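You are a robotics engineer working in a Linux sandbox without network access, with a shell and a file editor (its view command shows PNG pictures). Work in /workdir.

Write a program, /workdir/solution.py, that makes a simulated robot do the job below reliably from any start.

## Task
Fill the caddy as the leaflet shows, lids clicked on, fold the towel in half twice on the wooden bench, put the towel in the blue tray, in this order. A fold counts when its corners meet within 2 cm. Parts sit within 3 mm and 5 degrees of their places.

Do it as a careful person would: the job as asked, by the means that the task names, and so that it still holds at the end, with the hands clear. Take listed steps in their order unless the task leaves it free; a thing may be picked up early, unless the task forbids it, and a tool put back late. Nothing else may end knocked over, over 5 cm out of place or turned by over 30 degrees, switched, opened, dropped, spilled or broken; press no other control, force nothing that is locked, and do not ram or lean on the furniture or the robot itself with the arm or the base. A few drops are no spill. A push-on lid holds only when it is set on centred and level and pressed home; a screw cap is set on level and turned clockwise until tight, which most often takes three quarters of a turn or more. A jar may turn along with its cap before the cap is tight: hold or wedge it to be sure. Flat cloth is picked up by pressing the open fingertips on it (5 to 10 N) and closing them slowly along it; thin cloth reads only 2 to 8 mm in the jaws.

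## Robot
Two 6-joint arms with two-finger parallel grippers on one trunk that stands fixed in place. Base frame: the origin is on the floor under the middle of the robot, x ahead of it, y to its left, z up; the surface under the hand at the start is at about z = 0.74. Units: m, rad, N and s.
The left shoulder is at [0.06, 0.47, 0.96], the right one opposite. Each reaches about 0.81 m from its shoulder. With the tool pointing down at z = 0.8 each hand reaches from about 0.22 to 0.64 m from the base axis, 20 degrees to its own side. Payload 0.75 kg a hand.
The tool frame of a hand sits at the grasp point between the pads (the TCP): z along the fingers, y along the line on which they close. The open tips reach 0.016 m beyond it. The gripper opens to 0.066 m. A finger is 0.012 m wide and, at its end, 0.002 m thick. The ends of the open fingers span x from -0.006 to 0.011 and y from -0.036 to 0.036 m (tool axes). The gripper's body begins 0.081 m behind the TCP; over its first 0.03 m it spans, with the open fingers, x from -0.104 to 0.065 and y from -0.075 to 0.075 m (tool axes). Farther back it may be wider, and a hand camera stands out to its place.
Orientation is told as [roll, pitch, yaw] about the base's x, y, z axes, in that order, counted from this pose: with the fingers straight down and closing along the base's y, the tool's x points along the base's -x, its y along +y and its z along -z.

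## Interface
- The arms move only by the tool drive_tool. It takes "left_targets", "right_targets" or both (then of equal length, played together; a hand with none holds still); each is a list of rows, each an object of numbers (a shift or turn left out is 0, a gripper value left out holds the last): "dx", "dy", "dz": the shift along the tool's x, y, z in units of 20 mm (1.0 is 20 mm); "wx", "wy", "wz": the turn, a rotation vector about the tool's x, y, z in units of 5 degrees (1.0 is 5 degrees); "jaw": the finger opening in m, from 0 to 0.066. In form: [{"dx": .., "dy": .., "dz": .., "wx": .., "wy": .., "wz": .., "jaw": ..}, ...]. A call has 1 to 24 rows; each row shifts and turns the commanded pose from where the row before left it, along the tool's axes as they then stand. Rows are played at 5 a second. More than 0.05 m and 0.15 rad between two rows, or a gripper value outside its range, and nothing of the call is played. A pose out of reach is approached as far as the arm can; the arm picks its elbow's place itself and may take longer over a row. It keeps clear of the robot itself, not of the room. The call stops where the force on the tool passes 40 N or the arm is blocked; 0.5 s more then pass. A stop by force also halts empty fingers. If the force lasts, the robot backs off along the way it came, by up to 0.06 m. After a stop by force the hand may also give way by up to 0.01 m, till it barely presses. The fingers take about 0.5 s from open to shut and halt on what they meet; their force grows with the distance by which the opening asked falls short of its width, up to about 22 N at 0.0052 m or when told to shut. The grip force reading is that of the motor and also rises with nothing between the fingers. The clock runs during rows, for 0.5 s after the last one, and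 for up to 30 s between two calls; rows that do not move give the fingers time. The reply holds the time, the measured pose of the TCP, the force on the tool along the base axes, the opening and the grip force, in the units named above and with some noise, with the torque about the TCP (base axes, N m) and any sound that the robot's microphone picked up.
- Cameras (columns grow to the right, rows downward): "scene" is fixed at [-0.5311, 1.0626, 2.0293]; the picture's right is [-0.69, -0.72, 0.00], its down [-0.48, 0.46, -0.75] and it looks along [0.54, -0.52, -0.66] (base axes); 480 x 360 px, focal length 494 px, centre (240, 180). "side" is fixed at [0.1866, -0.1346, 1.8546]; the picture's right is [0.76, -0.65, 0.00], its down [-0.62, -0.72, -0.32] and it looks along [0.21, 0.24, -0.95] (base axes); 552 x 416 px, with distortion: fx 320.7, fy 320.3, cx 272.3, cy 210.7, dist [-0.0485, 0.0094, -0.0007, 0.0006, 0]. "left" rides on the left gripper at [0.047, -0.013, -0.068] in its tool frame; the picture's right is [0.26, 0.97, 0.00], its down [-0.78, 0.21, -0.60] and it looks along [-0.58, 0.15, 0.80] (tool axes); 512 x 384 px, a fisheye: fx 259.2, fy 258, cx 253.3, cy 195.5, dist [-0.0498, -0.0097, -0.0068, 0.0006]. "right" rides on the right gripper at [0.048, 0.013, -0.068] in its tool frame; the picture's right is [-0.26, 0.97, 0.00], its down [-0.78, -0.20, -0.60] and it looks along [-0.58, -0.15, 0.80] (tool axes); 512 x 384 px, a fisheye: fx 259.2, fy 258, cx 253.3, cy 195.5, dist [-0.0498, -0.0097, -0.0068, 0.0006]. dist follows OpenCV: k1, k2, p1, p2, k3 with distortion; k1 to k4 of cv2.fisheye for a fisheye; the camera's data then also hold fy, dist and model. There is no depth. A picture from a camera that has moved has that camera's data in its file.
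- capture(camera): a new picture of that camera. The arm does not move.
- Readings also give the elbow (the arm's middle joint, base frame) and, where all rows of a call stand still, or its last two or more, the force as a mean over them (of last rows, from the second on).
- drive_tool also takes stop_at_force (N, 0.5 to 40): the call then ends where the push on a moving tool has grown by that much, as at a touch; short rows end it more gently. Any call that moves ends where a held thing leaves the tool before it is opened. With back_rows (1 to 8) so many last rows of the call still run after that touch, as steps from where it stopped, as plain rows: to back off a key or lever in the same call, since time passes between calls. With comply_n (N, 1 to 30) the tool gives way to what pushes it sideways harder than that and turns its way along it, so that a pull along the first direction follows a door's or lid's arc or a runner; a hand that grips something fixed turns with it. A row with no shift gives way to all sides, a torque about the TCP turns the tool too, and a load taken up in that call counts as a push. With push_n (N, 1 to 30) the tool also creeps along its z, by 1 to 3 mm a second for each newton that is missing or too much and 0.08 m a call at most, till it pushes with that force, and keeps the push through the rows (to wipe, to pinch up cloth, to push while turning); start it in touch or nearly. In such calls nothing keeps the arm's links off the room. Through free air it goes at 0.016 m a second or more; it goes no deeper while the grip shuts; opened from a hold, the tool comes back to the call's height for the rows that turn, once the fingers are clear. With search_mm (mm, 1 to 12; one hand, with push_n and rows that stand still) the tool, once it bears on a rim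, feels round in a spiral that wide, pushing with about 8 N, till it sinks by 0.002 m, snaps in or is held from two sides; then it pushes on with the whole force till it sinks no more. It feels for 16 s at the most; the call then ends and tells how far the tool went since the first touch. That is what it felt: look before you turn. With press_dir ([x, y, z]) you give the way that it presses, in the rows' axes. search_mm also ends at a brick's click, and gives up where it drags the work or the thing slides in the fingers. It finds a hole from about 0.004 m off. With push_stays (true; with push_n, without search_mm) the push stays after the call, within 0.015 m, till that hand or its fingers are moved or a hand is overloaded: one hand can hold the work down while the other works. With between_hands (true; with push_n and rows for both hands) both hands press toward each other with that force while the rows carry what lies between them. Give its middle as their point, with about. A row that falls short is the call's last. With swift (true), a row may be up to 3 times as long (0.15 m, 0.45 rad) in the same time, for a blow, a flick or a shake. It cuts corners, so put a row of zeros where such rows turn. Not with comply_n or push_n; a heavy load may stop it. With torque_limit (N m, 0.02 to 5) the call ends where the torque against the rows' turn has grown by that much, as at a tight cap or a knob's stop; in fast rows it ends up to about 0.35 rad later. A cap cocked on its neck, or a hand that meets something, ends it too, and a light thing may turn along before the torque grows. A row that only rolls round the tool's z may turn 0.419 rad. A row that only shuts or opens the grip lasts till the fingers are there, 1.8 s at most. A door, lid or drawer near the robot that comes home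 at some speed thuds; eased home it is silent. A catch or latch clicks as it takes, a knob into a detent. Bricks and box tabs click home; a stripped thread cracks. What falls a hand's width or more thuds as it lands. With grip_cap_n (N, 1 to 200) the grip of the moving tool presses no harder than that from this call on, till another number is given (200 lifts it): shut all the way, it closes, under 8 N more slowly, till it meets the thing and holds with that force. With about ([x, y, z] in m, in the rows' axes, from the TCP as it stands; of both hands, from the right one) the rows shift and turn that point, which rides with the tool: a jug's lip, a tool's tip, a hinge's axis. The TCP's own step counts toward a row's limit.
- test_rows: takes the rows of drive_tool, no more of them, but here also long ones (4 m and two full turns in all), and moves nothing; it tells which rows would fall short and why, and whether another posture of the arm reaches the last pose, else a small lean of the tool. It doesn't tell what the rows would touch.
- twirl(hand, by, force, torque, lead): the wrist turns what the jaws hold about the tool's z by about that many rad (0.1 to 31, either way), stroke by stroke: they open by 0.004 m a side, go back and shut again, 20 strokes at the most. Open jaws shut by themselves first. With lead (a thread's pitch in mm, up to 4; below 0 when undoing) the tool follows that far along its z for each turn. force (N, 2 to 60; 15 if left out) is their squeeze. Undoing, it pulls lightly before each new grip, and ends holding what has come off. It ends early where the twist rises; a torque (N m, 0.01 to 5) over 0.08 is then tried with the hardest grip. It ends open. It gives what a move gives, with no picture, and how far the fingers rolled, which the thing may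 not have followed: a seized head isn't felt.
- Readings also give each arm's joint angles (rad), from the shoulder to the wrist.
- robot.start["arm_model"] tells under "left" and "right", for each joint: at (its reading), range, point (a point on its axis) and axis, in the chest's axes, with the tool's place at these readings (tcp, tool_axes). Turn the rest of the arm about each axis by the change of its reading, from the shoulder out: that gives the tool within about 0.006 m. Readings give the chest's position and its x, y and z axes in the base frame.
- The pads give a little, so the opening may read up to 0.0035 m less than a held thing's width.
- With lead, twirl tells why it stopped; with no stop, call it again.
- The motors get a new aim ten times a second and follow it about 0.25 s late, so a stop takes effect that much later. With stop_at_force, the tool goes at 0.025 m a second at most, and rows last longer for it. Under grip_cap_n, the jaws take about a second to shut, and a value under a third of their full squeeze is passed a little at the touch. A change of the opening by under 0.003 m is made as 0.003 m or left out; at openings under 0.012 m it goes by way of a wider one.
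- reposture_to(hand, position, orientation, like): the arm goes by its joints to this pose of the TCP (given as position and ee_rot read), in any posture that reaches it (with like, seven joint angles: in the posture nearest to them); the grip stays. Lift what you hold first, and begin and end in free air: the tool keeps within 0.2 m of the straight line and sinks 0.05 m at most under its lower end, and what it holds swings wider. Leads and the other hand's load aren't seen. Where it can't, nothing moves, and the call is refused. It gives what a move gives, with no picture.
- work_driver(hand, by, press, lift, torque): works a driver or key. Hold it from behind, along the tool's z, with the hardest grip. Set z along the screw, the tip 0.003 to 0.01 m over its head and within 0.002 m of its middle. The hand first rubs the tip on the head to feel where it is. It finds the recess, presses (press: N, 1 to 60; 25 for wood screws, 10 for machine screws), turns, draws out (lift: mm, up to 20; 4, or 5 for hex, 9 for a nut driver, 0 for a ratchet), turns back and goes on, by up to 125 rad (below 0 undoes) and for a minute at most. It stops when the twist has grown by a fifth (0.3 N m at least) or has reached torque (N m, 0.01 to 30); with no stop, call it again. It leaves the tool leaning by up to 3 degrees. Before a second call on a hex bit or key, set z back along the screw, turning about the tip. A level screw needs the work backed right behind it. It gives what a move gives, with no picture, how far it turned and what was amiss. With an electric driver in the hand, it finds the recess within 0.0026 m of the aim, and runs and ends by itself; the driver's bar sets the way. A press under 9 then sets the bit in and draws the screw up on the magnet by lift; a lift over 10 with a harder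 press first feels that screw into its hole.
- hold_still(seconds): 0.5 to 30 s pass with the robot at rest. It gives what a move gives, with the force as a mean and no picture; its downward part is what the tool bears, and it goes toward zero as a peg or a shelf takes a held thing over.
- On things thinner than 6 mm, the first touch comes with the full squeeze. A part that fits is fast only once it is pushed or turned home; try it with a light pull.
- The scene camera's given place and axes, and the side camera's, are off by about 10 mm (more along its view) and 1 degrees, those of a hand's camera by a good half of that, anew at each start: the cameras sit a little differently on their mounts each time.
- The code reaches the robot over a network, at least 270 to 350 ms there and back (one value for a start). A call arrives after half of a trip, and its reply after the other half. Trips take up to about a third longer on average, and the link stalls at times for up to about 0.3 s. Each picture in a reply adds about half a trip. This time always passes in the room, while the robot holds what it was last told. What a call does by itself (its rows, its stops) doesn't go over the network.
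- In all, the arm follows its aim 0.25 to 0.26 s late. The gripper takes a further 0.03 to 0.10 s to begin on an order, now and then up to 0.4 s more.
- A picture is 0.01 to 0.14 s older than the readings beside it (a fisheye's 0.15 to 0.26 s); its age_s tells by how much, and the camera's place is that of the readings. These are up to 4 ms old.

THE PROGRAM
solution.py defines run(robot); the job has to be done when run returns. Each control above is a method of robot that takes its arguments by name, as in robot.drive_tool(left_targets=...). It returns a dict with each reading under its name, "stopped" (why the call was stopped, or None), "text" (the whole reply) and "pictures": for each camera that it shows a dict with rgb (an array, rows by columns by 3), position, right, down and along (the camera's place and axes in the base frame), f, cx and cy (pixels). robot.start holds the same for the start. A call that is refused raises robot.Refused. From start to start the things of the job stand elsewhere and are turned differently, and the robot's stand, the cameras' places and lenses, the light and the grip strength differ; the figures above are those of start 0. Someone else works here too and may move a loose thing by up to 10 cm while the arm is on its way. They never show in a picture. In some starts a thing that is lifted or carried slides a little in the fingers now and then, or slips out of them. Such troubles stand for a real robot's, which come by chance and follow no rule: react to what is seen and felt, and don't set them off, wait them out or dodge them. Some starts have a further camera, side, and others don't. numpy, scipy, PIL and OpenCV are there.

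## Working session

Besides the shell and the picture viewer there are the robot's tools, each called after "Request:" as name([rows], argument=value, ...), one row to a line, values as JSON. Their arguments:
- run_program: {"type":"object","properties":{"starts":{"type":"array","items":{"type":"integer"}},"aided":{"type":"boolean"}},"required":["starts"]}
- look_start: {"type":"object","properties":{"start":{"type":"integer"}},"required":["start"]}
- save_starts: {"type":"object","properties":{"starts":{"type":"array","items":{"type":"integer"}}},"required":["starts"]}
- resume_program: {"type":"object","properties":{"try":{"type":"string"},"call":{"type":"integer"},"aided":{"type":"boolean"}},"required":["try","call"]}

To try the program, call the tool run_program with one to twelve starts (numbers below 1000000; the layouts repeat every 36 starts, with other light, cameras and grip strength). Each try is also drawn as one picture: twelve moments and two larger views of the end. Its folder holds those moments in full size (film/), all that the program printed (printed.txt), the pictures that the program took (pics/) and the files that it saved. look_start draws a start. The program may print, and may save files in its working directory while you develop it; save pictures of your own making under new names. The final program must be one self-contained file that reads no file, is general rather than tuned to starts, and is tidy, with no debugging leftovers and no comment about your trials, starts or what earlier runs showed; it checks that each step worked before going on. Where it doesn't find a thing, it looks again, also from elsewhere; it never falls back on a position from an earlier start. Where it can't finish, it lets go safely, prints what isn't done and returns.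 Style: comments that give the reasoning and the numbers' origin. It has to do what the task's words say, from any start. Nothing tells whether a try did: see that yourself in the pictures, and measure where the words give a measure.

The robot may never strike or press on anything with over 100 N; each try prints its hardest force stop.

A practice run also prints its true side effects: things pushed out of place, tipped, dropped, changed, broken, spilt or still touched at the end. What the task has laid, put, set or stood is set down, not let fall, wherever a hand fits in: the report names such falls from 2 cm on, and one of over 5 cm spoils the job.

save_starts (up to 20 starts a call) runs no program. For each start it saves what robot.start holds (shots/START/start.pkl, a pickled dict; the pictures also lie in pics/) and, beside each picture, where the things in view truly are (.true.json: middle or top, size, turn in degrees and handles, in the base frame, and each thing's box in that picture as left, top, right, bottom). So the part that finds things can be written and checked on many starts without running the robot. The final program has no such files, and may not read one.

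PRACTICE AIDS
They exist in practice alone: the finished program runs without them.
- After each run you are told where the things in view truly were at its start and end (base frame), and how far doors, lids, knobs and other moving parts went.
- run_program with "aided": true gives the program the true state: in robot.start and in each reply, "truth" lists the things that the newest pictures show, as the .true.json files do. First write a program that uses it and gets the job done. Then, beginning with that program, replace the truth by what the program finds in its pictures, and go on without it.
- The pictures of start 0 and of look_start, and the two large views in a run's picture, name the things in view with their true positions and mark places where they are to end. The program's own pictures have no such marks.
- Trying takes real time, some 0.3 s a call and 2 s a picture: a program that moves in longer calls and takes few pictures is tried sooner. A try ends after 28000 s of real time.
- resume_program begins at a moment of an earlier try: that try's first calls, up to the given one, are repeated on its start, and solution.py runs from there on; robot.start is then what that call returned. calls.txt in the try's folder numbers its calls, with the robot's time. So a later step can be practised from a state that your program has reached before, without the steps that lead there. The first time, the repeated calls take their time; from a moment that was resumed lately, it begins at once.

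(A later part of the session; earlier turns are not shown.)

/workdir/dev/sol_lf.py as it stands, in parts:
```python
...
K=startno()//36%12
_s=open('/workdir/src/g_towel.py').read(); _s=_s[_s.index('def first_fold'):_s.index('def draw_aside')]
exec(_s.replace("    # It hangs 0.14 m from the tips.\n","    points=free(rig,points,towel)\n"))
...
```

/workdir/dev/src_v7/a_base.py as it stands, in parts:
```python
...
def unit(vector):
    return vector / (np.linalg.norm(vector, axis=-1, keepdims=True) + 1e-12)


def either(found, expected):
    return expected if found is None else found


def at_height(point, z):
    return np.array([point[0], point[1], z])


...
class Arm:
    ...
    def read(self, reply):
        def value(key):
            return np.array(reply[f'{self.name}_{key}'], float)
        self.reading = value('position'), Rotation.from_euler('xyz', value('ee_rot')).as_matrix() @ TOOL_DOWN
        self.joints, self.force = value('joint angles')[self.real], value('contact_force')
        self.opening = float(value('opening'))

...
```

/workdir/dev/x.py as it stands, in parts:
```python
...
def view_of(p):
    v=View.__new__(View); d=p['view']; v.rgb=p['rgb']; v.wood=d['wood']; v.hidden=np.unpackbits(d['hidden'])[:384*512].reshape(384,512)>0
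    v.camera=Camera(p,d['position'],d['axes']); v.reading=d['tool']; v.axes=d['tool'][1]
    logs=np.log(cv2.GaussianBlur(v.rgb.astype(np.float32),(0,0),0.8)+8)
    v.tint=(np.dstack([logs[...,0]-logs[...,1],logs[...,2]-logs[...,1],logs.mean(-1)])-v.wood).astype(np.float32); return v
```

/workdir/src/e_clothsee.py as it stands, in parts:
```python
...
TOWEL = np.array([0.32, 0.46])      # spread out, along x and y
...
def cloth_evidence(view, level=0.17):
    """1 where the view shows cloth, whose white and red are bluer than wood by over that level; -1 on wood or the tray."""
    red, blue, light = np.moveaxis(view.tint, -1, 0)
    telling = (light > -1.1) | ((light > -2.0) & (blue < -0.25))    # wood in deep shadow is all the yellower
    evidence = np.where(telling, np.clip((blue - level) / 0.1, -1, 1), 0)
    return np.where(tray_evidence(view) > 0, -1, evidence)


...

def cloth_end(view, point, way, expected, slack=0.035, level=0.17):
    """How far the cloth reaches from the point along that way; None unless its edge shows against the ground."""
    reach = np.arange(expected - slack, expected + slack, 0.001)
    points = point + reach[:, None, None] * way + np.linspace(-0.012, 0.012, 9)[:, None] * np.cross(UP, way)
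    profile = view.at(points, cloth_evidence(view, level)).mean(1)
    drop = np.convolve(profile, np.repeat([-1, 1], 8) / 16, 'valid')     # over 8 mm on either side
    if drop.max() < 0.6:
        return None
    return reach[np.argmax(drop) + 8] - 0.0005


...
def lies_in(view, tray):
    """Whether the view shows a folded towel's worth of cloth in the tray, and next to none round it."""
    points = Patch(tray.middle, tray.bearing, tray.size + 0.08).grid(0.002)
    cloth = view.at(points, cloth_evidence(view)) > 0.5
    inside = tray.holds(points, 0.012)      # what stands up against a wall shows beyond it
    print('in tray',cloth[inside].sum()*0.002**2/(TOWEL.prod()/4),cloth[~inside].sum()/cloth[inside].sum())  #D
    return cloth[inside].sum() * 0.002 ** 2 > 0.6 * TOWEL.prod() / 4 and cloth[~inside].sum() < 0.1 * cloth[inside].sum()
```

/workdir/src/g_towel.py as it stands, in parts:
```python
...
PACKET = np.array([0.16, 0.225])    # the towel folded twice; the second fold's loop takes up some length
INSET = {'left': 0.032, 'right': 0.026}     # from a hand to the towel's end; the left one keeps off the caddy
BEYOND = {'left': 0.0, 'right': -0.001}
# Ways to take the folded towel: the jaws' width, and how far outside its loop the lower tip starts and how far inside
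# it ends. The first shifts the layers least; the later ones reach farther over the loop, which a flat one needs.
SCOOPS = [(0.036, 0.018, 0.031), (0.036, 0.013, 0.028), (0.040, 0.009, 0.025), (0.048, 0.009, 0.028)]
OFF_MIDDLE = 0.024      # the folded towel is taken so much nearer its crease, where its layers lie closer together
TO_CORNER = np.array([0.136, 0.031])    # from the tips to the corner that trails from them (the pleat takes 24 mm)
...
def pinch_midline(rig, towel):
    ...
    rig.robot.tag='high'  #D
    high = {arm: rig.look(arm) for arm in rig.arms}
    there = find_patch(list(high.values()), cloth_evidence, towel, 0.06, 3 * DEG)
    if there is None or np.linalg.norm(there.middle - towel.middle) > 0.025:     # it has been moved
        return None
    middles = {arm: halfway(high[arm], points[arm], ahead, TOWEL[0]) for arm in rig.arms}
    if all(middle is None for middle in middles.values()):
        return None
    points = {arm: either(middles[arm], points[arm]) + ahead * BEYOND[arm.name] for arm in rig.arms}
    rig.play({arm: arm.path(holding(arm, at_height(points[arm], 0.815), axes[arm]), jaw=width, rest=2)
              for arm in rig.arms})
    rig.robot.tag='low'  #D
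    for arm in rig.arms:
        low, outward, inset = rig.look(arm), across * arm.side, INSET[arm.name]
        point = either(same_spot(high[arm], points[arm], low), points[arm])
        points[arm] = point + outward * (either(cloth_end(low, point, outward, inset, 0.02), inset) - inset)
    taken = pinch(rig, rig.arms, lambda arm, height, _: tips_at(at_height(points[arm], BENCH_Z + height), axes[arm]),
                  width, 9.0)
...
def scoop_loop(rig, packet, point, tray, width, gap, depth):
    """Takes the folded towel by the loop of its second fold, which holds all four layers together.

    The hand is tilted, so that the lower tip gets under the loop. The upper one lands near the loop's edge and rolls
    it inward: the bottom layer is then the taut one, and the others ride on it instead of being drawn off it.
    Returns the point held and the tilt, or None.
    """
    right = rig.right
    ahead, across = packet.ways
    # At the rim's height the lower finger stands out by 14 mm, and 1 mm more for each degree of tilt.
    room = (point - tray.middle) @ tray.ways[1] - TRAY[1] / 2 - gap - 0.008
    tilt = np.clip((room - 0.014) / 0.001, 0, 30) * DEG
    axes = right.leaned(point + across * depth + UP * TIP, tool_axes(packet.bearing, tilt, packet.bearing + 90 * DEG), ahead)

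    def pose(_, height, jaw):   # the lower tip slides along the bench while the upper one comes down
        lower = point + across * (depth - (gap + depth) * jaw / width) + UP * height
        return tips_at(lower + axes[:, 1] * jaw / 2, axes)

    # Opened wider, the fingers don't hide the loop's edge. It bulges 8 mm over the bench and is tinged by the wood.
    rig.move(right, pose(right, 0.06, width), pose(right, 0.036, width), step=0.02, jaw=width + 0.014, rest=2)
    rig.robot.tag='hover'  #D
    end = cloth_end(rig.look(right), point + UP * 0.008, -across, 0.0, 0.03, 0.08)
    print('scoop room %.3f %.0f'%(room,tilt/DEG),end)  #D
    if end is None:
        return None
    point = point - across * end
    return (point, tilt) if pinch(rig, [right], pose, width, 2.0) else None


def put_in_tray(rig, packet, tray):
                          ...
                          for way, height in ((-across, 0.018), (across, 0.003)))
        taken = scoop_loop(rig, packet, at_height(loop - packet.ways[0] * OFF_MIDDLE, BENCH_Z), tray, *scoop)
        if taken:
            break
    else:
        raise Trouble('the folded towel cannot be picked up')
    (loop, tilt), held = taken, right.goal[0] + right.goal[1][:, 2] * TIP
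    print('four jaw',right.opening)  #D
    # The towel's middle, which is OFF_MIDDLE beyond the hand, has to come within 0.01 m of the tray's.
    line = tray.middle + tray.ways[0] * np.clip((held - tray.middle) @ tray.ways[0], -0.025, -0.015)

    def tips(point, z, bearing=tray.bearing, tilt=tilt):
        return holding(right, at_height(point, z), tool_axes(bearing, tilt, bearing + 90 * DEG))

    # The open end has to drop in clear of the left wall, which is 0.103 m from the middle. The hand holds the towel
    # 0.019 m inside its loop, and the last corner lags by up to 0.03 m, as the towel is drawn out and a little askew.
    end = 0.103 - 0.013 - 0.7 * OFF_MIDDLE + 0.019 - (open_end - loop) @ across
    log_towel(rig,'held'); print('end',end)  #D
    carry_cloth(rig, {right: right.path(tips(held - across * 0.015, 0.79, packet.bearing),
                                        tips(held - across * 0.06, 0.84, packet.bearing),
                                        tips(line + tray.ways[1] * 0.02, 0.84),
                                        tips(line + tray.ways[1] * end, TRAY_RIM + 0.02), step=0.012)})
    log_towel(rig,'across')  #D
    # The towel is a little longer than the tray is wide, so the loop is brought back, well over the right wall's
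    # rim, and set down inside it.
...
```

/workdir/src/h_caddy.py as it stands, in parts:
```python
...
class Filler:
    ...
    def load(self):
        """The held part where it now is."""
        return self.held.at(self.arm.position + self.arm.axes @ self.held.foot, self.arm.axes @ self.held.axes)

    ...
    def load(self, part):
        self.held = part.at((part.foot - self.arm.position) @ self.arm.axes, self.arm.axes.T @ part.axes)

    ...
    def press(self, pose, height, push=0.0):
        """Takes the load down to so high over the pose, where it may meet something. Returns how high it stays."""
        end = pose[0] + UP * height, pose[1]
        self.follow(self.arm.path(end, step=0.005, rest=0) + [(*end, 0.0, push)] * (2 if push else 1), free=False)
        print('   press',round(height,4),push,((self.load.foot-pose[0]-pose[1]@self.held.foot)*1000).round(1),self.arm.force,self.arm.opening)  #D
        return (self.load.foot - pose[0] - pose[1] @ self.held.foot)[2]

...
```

```bash
cd /workdir; sed -n 95,135p src/a_base.py | head -5; grep -n "def read\b" -A25 src/a_base.py; python - <<'EOF'
import pickle
L=pickle.load(open('/workdir/runs/091_start2105/log.pkl','rb'))
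for i,e in enumerate(L['log'][:26]):
    r=e['reply']; print(i+1,e['name'],{k:(len(v) if isinstance(v,list) else v) for k,v in e['kw'].items()},r.get('right_position'),r.get('right_opening'),r.get('right_contact_force'),r.get('right_gripper_force'),r.get('stopped'))
EOF
```

```text
        radius = np.hypot(local[..., 0], local[..., 1]) + 1e-12
        angle = np.arctan2(radius, local[..., 2])
        return local[..., :2] * (angle * self._stretch(angle) / radius)[..., None] * self.focal + self.centre

    def rays(self, pixels):
247:    def read(self, reply):
248-        def value(key):
249-            return np.array(reply[f'{self.name}_{key}'], float)
250-        self.reading = value('position'), Rotation.from_euler('xyz', value('ee_rot')).as_matrix() @ TOOL_DOWN
251-        self.joints, self.force = value('joint angles')[self.real], value('contact_force')
252-        self.opening = float(value('opening'))
253-
254-    def read_camera(self, picture):
255-        """A picture tells the newest pose; the arm creeps on for a moment after a move."""
256-        position, axes = camera_place(picture)
257-        self.reading = position + axes @ self.from_camera[0], axes @ self.from_camera[1]
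258-
259-    def forward(self, joints):
260-        """The tool's position, axes and Jacobian at these joint angles."""
261-        axes, shift, spins, pivots = np.eye(3), np.zeros(3), [], []
262-        for axis, point, angle in zip(self.joint_axes, self.joint_points, joints - self.zero):
263-            spins.append(axes @ axis)
264-            pivots.append(axes @ point + shift)
265-            step = turn(axis * angle)
266-            shift, axes = shift + axes @ (point - step @ point), axes @ step
267-        position = axes @ self.tool[0] + shift
268-        return position, axes @ self.tool[1], np.vstack([np.cross(spins, position - pivots).T, np.array(spins).T])
269-
270-    def inverse(self, position, axes, joints):
271-        """Joint angles near the given ones for this pose, and whether they reach it."""
272-        for _ in range(30):
1 drive_tool {'left_targets': 9, 'right_targets': 9} [0.3007, -0.2193, 1.0647] 0.066 [4.4, 4.5, 1.3] 0.0 None
2 capture {'camera': 'left'} None None None None None
3 capture {'camera': 'right'} None None None None None
4 drive_tool {'left_targets': 8, 'right_targets': 8} [0.3201, -0.3785, 1.0201] 0.066 [6.4, 3.7, 1.8] 0.2 None
5 capture {'camera': 'left'} None None None None None
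6 capture {'camera': 'right'} None None None None None
7 drive_tool {'left_targets': 12, 'right_targets': 12} [0.4736, -0.2826, 1.0274] 0.066 [-9.3, -4.7, -3.6] 0.1 None
8 capture {'camera': 'left'} None None None None None
9 capture {'camera': 'right'} None None None None None
10 drive_tool {'left_targets': 24, 'right_targets': 24} [0.5197, -0.1999, 0.9855] 0.066 [2.4, 1.4, 1.2] 0.1 None
11 drive_tool {'left_targets': 9, 'right_targets': 9} [0.5183, -0.2007, 0.9846] 0.066 [-12.0, -7.3, -4.6] 0.2 None
12 capture {'camera': 'left'} None None None None None
13 capture {'camera': 'right'} None None None None None
14 drive_tool {'left_targets': 7, 'right_targets': 7} [0.5215, -0.2051, 0.8354] 0.04 [1.7, 0.5, 3.2] 0.0 None
15 capture {'camera': 'left'} None None None None None
16 capture {'camera': 'right'} None None None None None
17 drive_tool {'left_targets': 5, 'right_targets': 5} [0.5211, -0.2047, 0.7768] 0.04 [1.8, 0.5, 2.0] 0.1 None
18 drive_tool {'left_targets': 2, 'right_targets': 2} [0.5205, -0.2043, 0.7705] 0.04 [-10.2, -5.1, 2.6] 0.1 None
19 drive_tool {'left_targets': 6, 'right_targets': 6} [0.5229, -0.2049, 0.7574] 0.04 [-7.6, -3.4, 10.7] 0.3 None
20 drive_tool {'left_targets': 1, 'right_targets': 1} [0.5229, -0.205, 0.7574] 0.04 [4.4, 2.9, 6.2] 0.5 None
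21 drive_tool {'left_targets': 14, 'right_targets': 14} [0.5233, -0.2044, 0.7574] 0.0046 [4.7, 2.7, 1.6] 0.5 stopped in row 10 (right hand): the held thing left the tool; the commanded pose is now the measured one
22 drive_tool {'left_targets': 6, 'right_targets': 6} [0.5262, -0.2025, 0.7572] 0.0021 [0.4, -0.1, 6.6] 27.7 None
23 drive_tool {'left_targets': 5, 'right_targets': 5} [0.5305, -0.2011, 0.783] 0.0019 [2.8, 2.9, -4.8] 27.4 None
24 drive_tool {'left_targets': 10, 'right_targets': 10} [0.518, -0.2032, 0.9188] 0.0021 [1.3, 1.0, -4.6] 27.5 None
25 drive_tool {'left_targets': 10, 'right_targets': 10} [0.5734, -0.201, 0.9279] 0.0021 [-13.7, -6.1, -3.1] 27.6 None
26 drive_tool {'left_targets': 24, 'right_targets': 24} [0.3804, -0.1998, 0.7718] 0.0021 [6.6, 4.6, -4.5] 27.5 None
```

```bash
cd /workdir; cat > dev/ph.py <<'EOF'
exec(open('/workdir/dev/x.py').read())
import re
R=[]
for d in sorted(glob.glob('/workdir/runs/*/log.pkl')):
    if not 72<=int(d[14:17])<=999: continue
    t=open(d[:-7]+'out.txt').read(); C={m[1]:np.array(eval(m[2])) for m in re.finditer(r'\] (.*) corners (\[\[.*\]\]) top (\S+)',t)}
    if 'fold 1' not in C or 'start' not in C: continue
    L=pickle.load(open(d,'rb')); row=dict(name=d[14:27],f=[(C['fold 1'][1]-C['fold 1'][0])[0],(C['fold 1'][2]-C['fold 1'][3])[0]],pinned='pinned True' in t)
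    for h in('right','left'):
        P=[p for p in L['pics'] if p['tag']=='low' and p['cam']==h and 'view' in p]
        if not P: continue
        p=P[0]; v=view_of(p); E=[e for e in L['log'][p['call']:p['call']+8] if e['name']=='drive_tool']
        def tip(e):
            r=e['reply']; A=Rotation.from_euler('xyz',r[h+'_ee_rot']).as_matrix()@TOOL_DOWN; return np.array(r[h+'_position'])+A[:,2]*TIP,A
        a,A=tip(E[3]); b,B=tip(E[4])
        S=C['start'].astype(float); ah=unit(at_height(S[1]-S[0]+S[2]-S[3],0)); ac=np.cross(UP,ah)
        pt=at_height(a,BENCH_Z+0.002); xs=np.arange(-0.04,0.04,0.001); s=1 if h=='left' else -1
        pts=pt+xs[:,None,None]*ah-s*np.arange(-0.015,0.045,0.002)[:,None]*ac
        ok=v.at(pts,cloth_evidence(v))>0.5; red=np.minimum(v.at(pts,v.tint[...,0]),0.35)
        red=np.where(ok,red-red[ok].mean(),0); z=(red.sum(1)*np.exp(-2j*np.pi*xs/0.04)).sum()
        end=cloth_end(v,pt,ac*s,0.03,0.02)
        row[h]=dict(ph=np.angle(z)/2/np.pi*40,inset=None if end is None else end*1000,z=a[2]*1000-740,drift=((b-a)@ah*1000,(b-a)@ac*1000),tilt=np.degrees(A[:,2]@ah),tilt2=np.degrees(A[:,2]@ac),yaw=np.degrees(A[:,1]@ac),stop=bool(E[4]['reply'].get('stopped')),dz=(b-a)[2]*1000,x=a[0],y=a[1])
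    R.append(row)
pickle.dump(R,open('/workdir/dev/ph.pkl','wb'))
EOF
python dev/ph.py; python - <<'EOF'
import pickle,numpy as np
R=[r for r in pickle.load(open('/workdir/dev/ph.pkl','rb')) if 'right' in r]; print(len(R))
f=lambda r,h='right':(lambda q:f"{r['name']} {r['f']} ph {q['ph']%40:.1f} in {q['inset'] and round(q['inset'])} z {q['z']:.1f} dr {q['drift'][0]:.1f},{q['drift'][1]:.1f} tilt {q['tilt']:.1f} {q['tilt2']:.1f} yaw {q['yaw']:.1f} dz {q['dz']:.1f} {'STOP' if q['stop'] else ''} {'P' if r['pinned'] else ''}")(r[h])
bad=[r for r in R if not 8<r['f'][0]<(20 if r['pinned'] else 18)]; good=[r for r in R if r not in bad]
for r in bad: print(f(r))
for k in('ph','inset','z','tilt','tilt2','yaw','dz'):
    v=np.array([r['right'][k] for r in good if r['right'][k] is not None]); v=v%40 if k=='ph' else v; print(k,np.percentile(v,[2,10,25,50,75,90,98]).round(1))
print('drift',np.percentile([r['right']['drift'] for r in good],[2,10,25,50,75,90,98],axis=0).round(1).T)
EOF
```

```text
151
074_start212/ [np.int64(22), np.int64(-1)] ph 36.8 in 28 z 1.3 dr -2.8,0.5 tilt 2.3 -0.5 yaw -0.7 dz -0.0  
074_start221/ [np.int64(22), np.int64(3)] ph 35.7 in 26 z 0.4 dr -2.0,0.0 tilt 2.4 -1.6 yaw 1.2 dz -0.0  
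075_start227/ [np.int64(20), np.int64(-1)] ph 37.1 in 28 z 6.4 dr -2.6,-0.5 tilt -3.4 4.4 yaw -5.5 dz 0.0  
075_start232/ [np.int64(22), np.int64(-1)] ph 35.7 in 26 z 1.7 dr 0.3,1.5 tilt 0.5 0.3 yaw -0.8 dz 0.2 STOP 
076_start242/ [np.int64(37), np.int64(2)] ph 34.1 in 26 z 1.0 dr -1.4,2.6 tilt -0.1 -1.0 yaw 2.1 dz -0.1 STOP 
077_start959/ [np.int64(19), np.int64(-2)] ph 35.6 in 26 z 1.7 dr 0.0,-0.4 tilt -0.0 -1.4 yaw -0.9 dz 0.0  
078_start1499 [np.int64(18), np.int64(13)] ph 34.2 in 26 z 1.7 dr -3.4,1.4 tilt -0.1 -1.4 yaw -0.8 dz -0.1  
086_start2044 [np.int64(20), np.int64(9)] ph 35.3 in 29 z 2.7 dr -1.7,1.3 tilt -1.7 1.2 yaw -3.2 dz 0.4  
087_start2061 [np.int64(21), np.int64(4)] ph 36.0 in 27 z 0.7 dr -2.8,0.4 tilt 2.9 1.0 yaw 2.4 dz -0.1  
087_start2062 [np.int64(21), np.int64(1)] ph 35.5 in 28 z 0.6 dr -3.1,0.8 tilt 0.4 -0.7 yaw -1.6 dz -0.0  
088_start2067 [np.int64(18), np.int64(8)] ph 38.1 in 24 z 0.6 dr 0.2,0.7 tilt 2.4 -3.4 yaw 2.2 dz -0.0  
089_start2079 [np.int64(-6), np.int64(0)] ph 37.7 in 26 z 2.0 dr -1.9,2.4 tilt 0.1 0.1 yaw -0.7 dz -0.1  P
089_start2080 [np.int64(-8), np.int64(-1)] ph 37.2 in 27 z 2.9 dr -1.8,1.8 tilt -1.8 0.9 yaw -2.8 dz -0.1  
089_start2082 [np.int64(49), np.int64(-1)] ph 38.2 in 25 z -0.2 dr 0.0,1.8 tilt -0.6 -3.4 yaw 0.2 dz -0.2 STOP 
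089_start2083 [np.int64(23), np.int64(7)] ph 1.2 in 26 z 1.1 dr -1.8,1.1 tilt -0.2 -1.8 yaw -3.6 dz -0.2  
089_start2086 [np.int64(20), np.int64(1)] ph 37.7 in 28 z 2.0 dr -3.6,1.5 tilt -0.9 0.7 yaw -0.7 dz -0.0  
090_start2089 [np.int64(22), np.int64(-1)] ph 30.9 in 27 z 2.4 dr -0.3,-0.8 tilt 0.3 2.3 yaw -4.9 dz -0.1  
090_start2099 [np.int64(45), np.int64(-3)] ph 32.3 in 30 z 6.2 dr -0.4,-0.5 tilt -3.2 4.5 yaw -6.9 dz 0.3 STOP 
091_start2104 [np.int64(19), np.int64(1)] ph 35.1 in 26 z 1.8 dr -2.3,1.9 tilt 0.6 0.3 yaw -1.3 dz 0.2  
091_start2105 [np.int64(21), np.int64(1)] ph 35.7 in 25 z 1.4 dr 0.5,0.7 tilt -1.4 -1.8 yaw 1.7 dz -0.0 STOP 
ph [31.9 33.8 34.4 35.3 36.1 37.  38.2]
inset [23.5 24.5 25.5 25.5 26.5 27.5 29.5]
z [0.  0.6 1.2 1.5 1.9 2.7 6. ]
tilt [-3.  -1.7 -0.6  0.1  1.   2.2  3.7]
tilt2 [-3.1 -2.1 -1.4 -0.7  0.9  2.1  7.3]
yaw [-5.6 -4.2 -2.2 -1.   0.3  2.   2.7]
dz [-0.3 -0.2 -0.1  0.   0.1  0.3  0.4]
drift [[-3.4 -2.7 -2.  -1.3 -0.7 -0.1  0.4]
 [-1.7 -1.2 -0.8 -0.2  0.2  0.7  1.5]]
```

```bash
cd /workdir; python - <<'EOF'
import pickle,numpy as np
R=[r for r in pickle.load(open('/workdir/dev/ph.pkl','rb')) if 'right' in r and 'left' in r and not r['pinned'] and r['name'][:3] not in('077','078','079')]
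print(len(R))
for h,i in(('right',0),('left',1)):
    G=[r for r in R if not r[h]['stop']]
    for key,fn in(('dx',lambda q:q['drift'][0]),('dy',lambda q:q['drift'][1]),('ph',lambda q:(q['ph']-15)%40+15),('in',lambda q:q['inset'] or 26),('tilt',lambda q:q['tilt']),('x',lambda q:q['x']*1000)):
        G.sort(key=lambda r:fn(r[h])); n=len(G)//5
        print(h,key,' | '.join(f"{np.mean([fn(r[h]) for r in G[k*n:(k+1)*n if k<4 else None]]):.1f}: {np.median([r['f'][i] for r in G[k*n:(k+1)*n if k<4 else None]]):.0f} bad {sum(abs(r['f'][i]-(13,0)[i])>4 for r in G[k*n:(k+1)*n if k<4 else None])}" for k in range(5)))
for r in R:
    if abs(r['f'][1])>4 or r['left']['stop']: q=r['left']; print(r['name'],[int(x) for x in r['f']],'ph %.1f'%(q['ph']%40),q['inset'] and round(q['inset']),np.round(q['drift'],1),q['stop'])
EOF
grep -n "def play" -A75 src/a_base.py
```

```text
118
right dx -3.0: 14 bad 5 | -2.0: 13 bad 3 | -1.5: 12 bad 2 | -1.0: 13 bad 0 | -0.1: 13 bad 2
right dy -1.2: 13 bad 0 | -0.6: 13 bad 2 | -0.2: 13 bad 0 | 0.2: 12 bad 2 | 1.0: 13 bad 8
right ph 33.0: 13 bad 1 | 34.6: 13 bad 1 | 35.4: 13 bad 3 | 36.1: 13 bad 1 | 37.5: 13 bad 6
right in 24.5: 13 bad 1 | 25.5: 13 bad 2 | 26.1: 13 bad 2 | 26.6: 12 bad 2 | 28.0: 14 bad 5
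right tilt -2.2: 13 bad 3 | -0.8: 13 bad 2 | 0.2: 12 bad 2 | 0.9: 13 bad 1 | 2.5: 13 bad 4
right x 401.2: 13 bad 3 | 434.0: 13 bad 3 | 443.2: 12 bad 0 | 454.5: 13 bad 2 | 506.0: 13 bad 4
left dx -2.5: 0 bad 3 | -1.5: 0 bad 0 | -1.0: 1 bad 2 | -0.7: 1 bad 1 | 0.6: 1 bad 2
left dy -1.1: 0 bad 2 | -0.6: 2 bad 3 | -0.1: 0 bad 1 | 0.2: 1 bad 1 | 0.8: 1 bad 1
left ph 32.9: -0 bad 1 | 33.7: 1 bad 0 | 34.3: 1 bad 1 | 34.9: 1 bad 2 | 36.0: 1 bad 4
left in 30.6: 0 bad 0 | 31.5: 0 bad 0 | 32.0: 0 bad 3 | 32.5: 1 bad 1 | 33.4: 2 bad 4
left tilt -2.1: 0 bad 3 | 0.0: 0 bad 0 | 1.0: 1 bad 1 | 1.8: 1 bad 0 | 3.4: 1 bad 4
left x 408.2: 1 bad 2 | 447.0: 1 bad 0 | 454.9: 0 bad 1 | 461.7: 1 bad 1 | 508.4: 0 bad 4
073_start202/ [12, 7] ph 34.8 34 [-1.1 -1. ] False
073_start205/ [13, 24] ph 35.0 34 [-2.7 -0.6] False
074_start211/ [10, 9] ph 34.4 33 [0.5 0.1] False
075_start223/ [10, 8] ph 35.2 32 [-3.2  1.1] False
075_start232/ [22, -1] ph 35.2 31 [-0.9 -0.8] True
076_start235/ [12, 7] ph 31.5 33 [-0.5 -0.6] False
076_start242/ [37, 2] ph 33.4 34 [-1.  -0.9] True
086_start2044 [20, 9] ph 37.2 34 [-3.7 -0.5] False
088_start2067 [18, 8] ph 36.7 32 [-0.9 -0.1] False
089_start2082 [49, -1] ph 32.7 33 [-0.1 -1.6] True
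089_start2083 [23, 7] ph 36.0 35 [ 0.4 -1.1] False
090_start2099 [45, -3] ph 34.0 31 [-0.7  0. ] True
091_start2105 [21, 1] ph 33.1 35 [-3.4 -0.7] True
481:    def play(self, paths, free=True, **options):
482-        """Plays the arms' paths together. False if the robot stopped short."""
483-        self.text = ''
484-        length = max(map(len, paths.values()))
485-        for first in range(0, length, 24):
486-            rows = {f'{arm.name}_targets': [arm.row(*path[min(i, len(path) - 1)])
487-                                            for i in range(first, min(first + 24, length))]
488-                    for arm, path in paths.items()}
489-            if self.call('drive_tool', **rows, **options)['stopped'] or 'out of reach' in self.text:
490-                for arm in paths:
491-                    arm.halt()
492-                return False
493-        if free:
494-            for arm in paths:
495-                arm.learn_droop()
496-        return True
497-
498-    def move(self, arm, *poses, step=0.035, jaw=None, rest=1, **options):
499-        return self.play({arm: arm.path(*poses, step=step, jaw=jaw, rest=rest)}, **options)
500-
501-    def grip(self, arms, openings):
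502-        """Works the fingers through these openings while the arms stay as they are. False if cut short."""
503-        self.text = ''
504-        rows = [{'jaw': float(jaw)} for jaw in openings]
505-        stopped = self.call('drive_tool', **{f'{arm.name}_targets': rows for arm in arms})['stopped']
506-        for arm in arms:
507-            arm.jaw = rows[-1]['jaw']
508-            if stopped:
509-                arm.halt()
510-        return not stopped
511-
512-    def look(self, arm):
513-        picture = self.robot.capture(camera=arm.name)['pictures'][arm.name]
514-        arm.read_camera(picture)
515-        return View(arm, picture)
```

```bash
cd /workdir; python - <<'EOF'
def edit(p,*pairs):
    s=open(p).read()
    for a,b in pairs:
        assert s.count(a)==1,(s.count(a),a); s=s.replace(a,b)
    open(p,'w').write(s)
edit('src/g_towel.py',
("INSET = {'left': 0.032, 'right': 0.026} ","INSET = {'left': 0.031, 'right': 0.025} "),
("BEYOND = {'left': 0.0, 'right': -0.001}\n",""),
("""    points = {arm: either(middles[arm], points[arm]) + ahead * BEYOND[arm.name] for arm in rig.arms}
""","""    # A millimetre short of the midline, as the tips creep outward by that much when they press.
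    points = {arm: either(middles[arm], points[arm]) - ahead * 0.001 for arm in rig.arms}
"""),
("OFF_MIDDLE = 0.024      # the folded towel is taken so much nearer its crease, where its layers lie closer together",
 "OFF_MIDDLE = 0.036      # it is taken so much nearer its crease, where the loop is taller and its layers lie closer"),
("""    # Opened wider, the fingers don't hide the loop's edge. It bulges 8 mm over the bench and is tinged by the wood.
""","""    # Opened wider, the fingers don't hide the loop's edge, which bulges 8 mm over the bench.
"""),
("-across, 0.0, 0.03, 0.08)","-across, 0.0, 0.03, shaded=True)"),
("""    # The towel's middle, which is OFF_MIDDLE beyond the hand, has to come within 0.01 m of the tray's.
""","""    # The towel's middle starts OFF_MIDDLE beside the hand's line and swings about halfway onto it.
"""),
("""    # 0.019 m inside its loop, and the last corner lags by up to 0.03 m, as the towel is drawn out and a little askew.
    end = 0.103 - 0.013 - 0.7 * OFF_MIDDLE + 0.019""","""    # 0.019 m inside its loop, and the last corner lags by up to 0.038 m, as the towel is drawn out and askew.
    end = 0.103 - 0.038 + 0.019"""),
)
edit('src/e_clothsee.py',
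('''def cloth_end(view, point, way, expected, slack=0.035, level=0.17):
    """How far the cloth reaches from the point along that way; None unless its edge shows against the ground."""
''','''def cloth_end(view, point, way, expected, slack=0.035, shaded=False):
    """How far the cloth reaches from the point along that way; None unless its edge shows against the ground.

    A shaded edge, which faces the bench, takes on some of the wood's colour and stands out half as much.
    """
    level, least = (0.08, 0.35) if shaded else (0.17, 0.6)
'''),
("    if drop.max() < 0.6:","    if drop.max() < least:"),
("""    return cloth[inside].sum() * 0.002 ** 2 > 0.6 * TOWEL.prod() / 4 and""","""    return cloth[inside].sum() * 0.002 ** 2 > 0.45 * TOWEL.prod() / 4 and"""),
('''    """Whether the view shows a folded towel's worth of cloth in the tray, and next to none round it."""''','''    """Whether cloth shows in the tray, and next to none round it. Bunched up, it shows 0.55 to 0.75 of its area."""'''),
)
EOF
python dev/build.py; cp solution.py dev/build_v8.py; rm -rf dev/src_v8; cp -r src dev/src_v8; grep -n "print(\|#D\|robot.tag\|log_towel\|open(" solution.py
```

```text
1963 lines; longest 127
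1944:        print(f'The hands could not be cleared: {trouble}.')
1959:        print('Done: the caddy is filled and the folded towel lies in the tray.' if corners_meet else
1962:        print(f"Stopped, as {trouble}. Not done: {', '.join(undone)}.")
```

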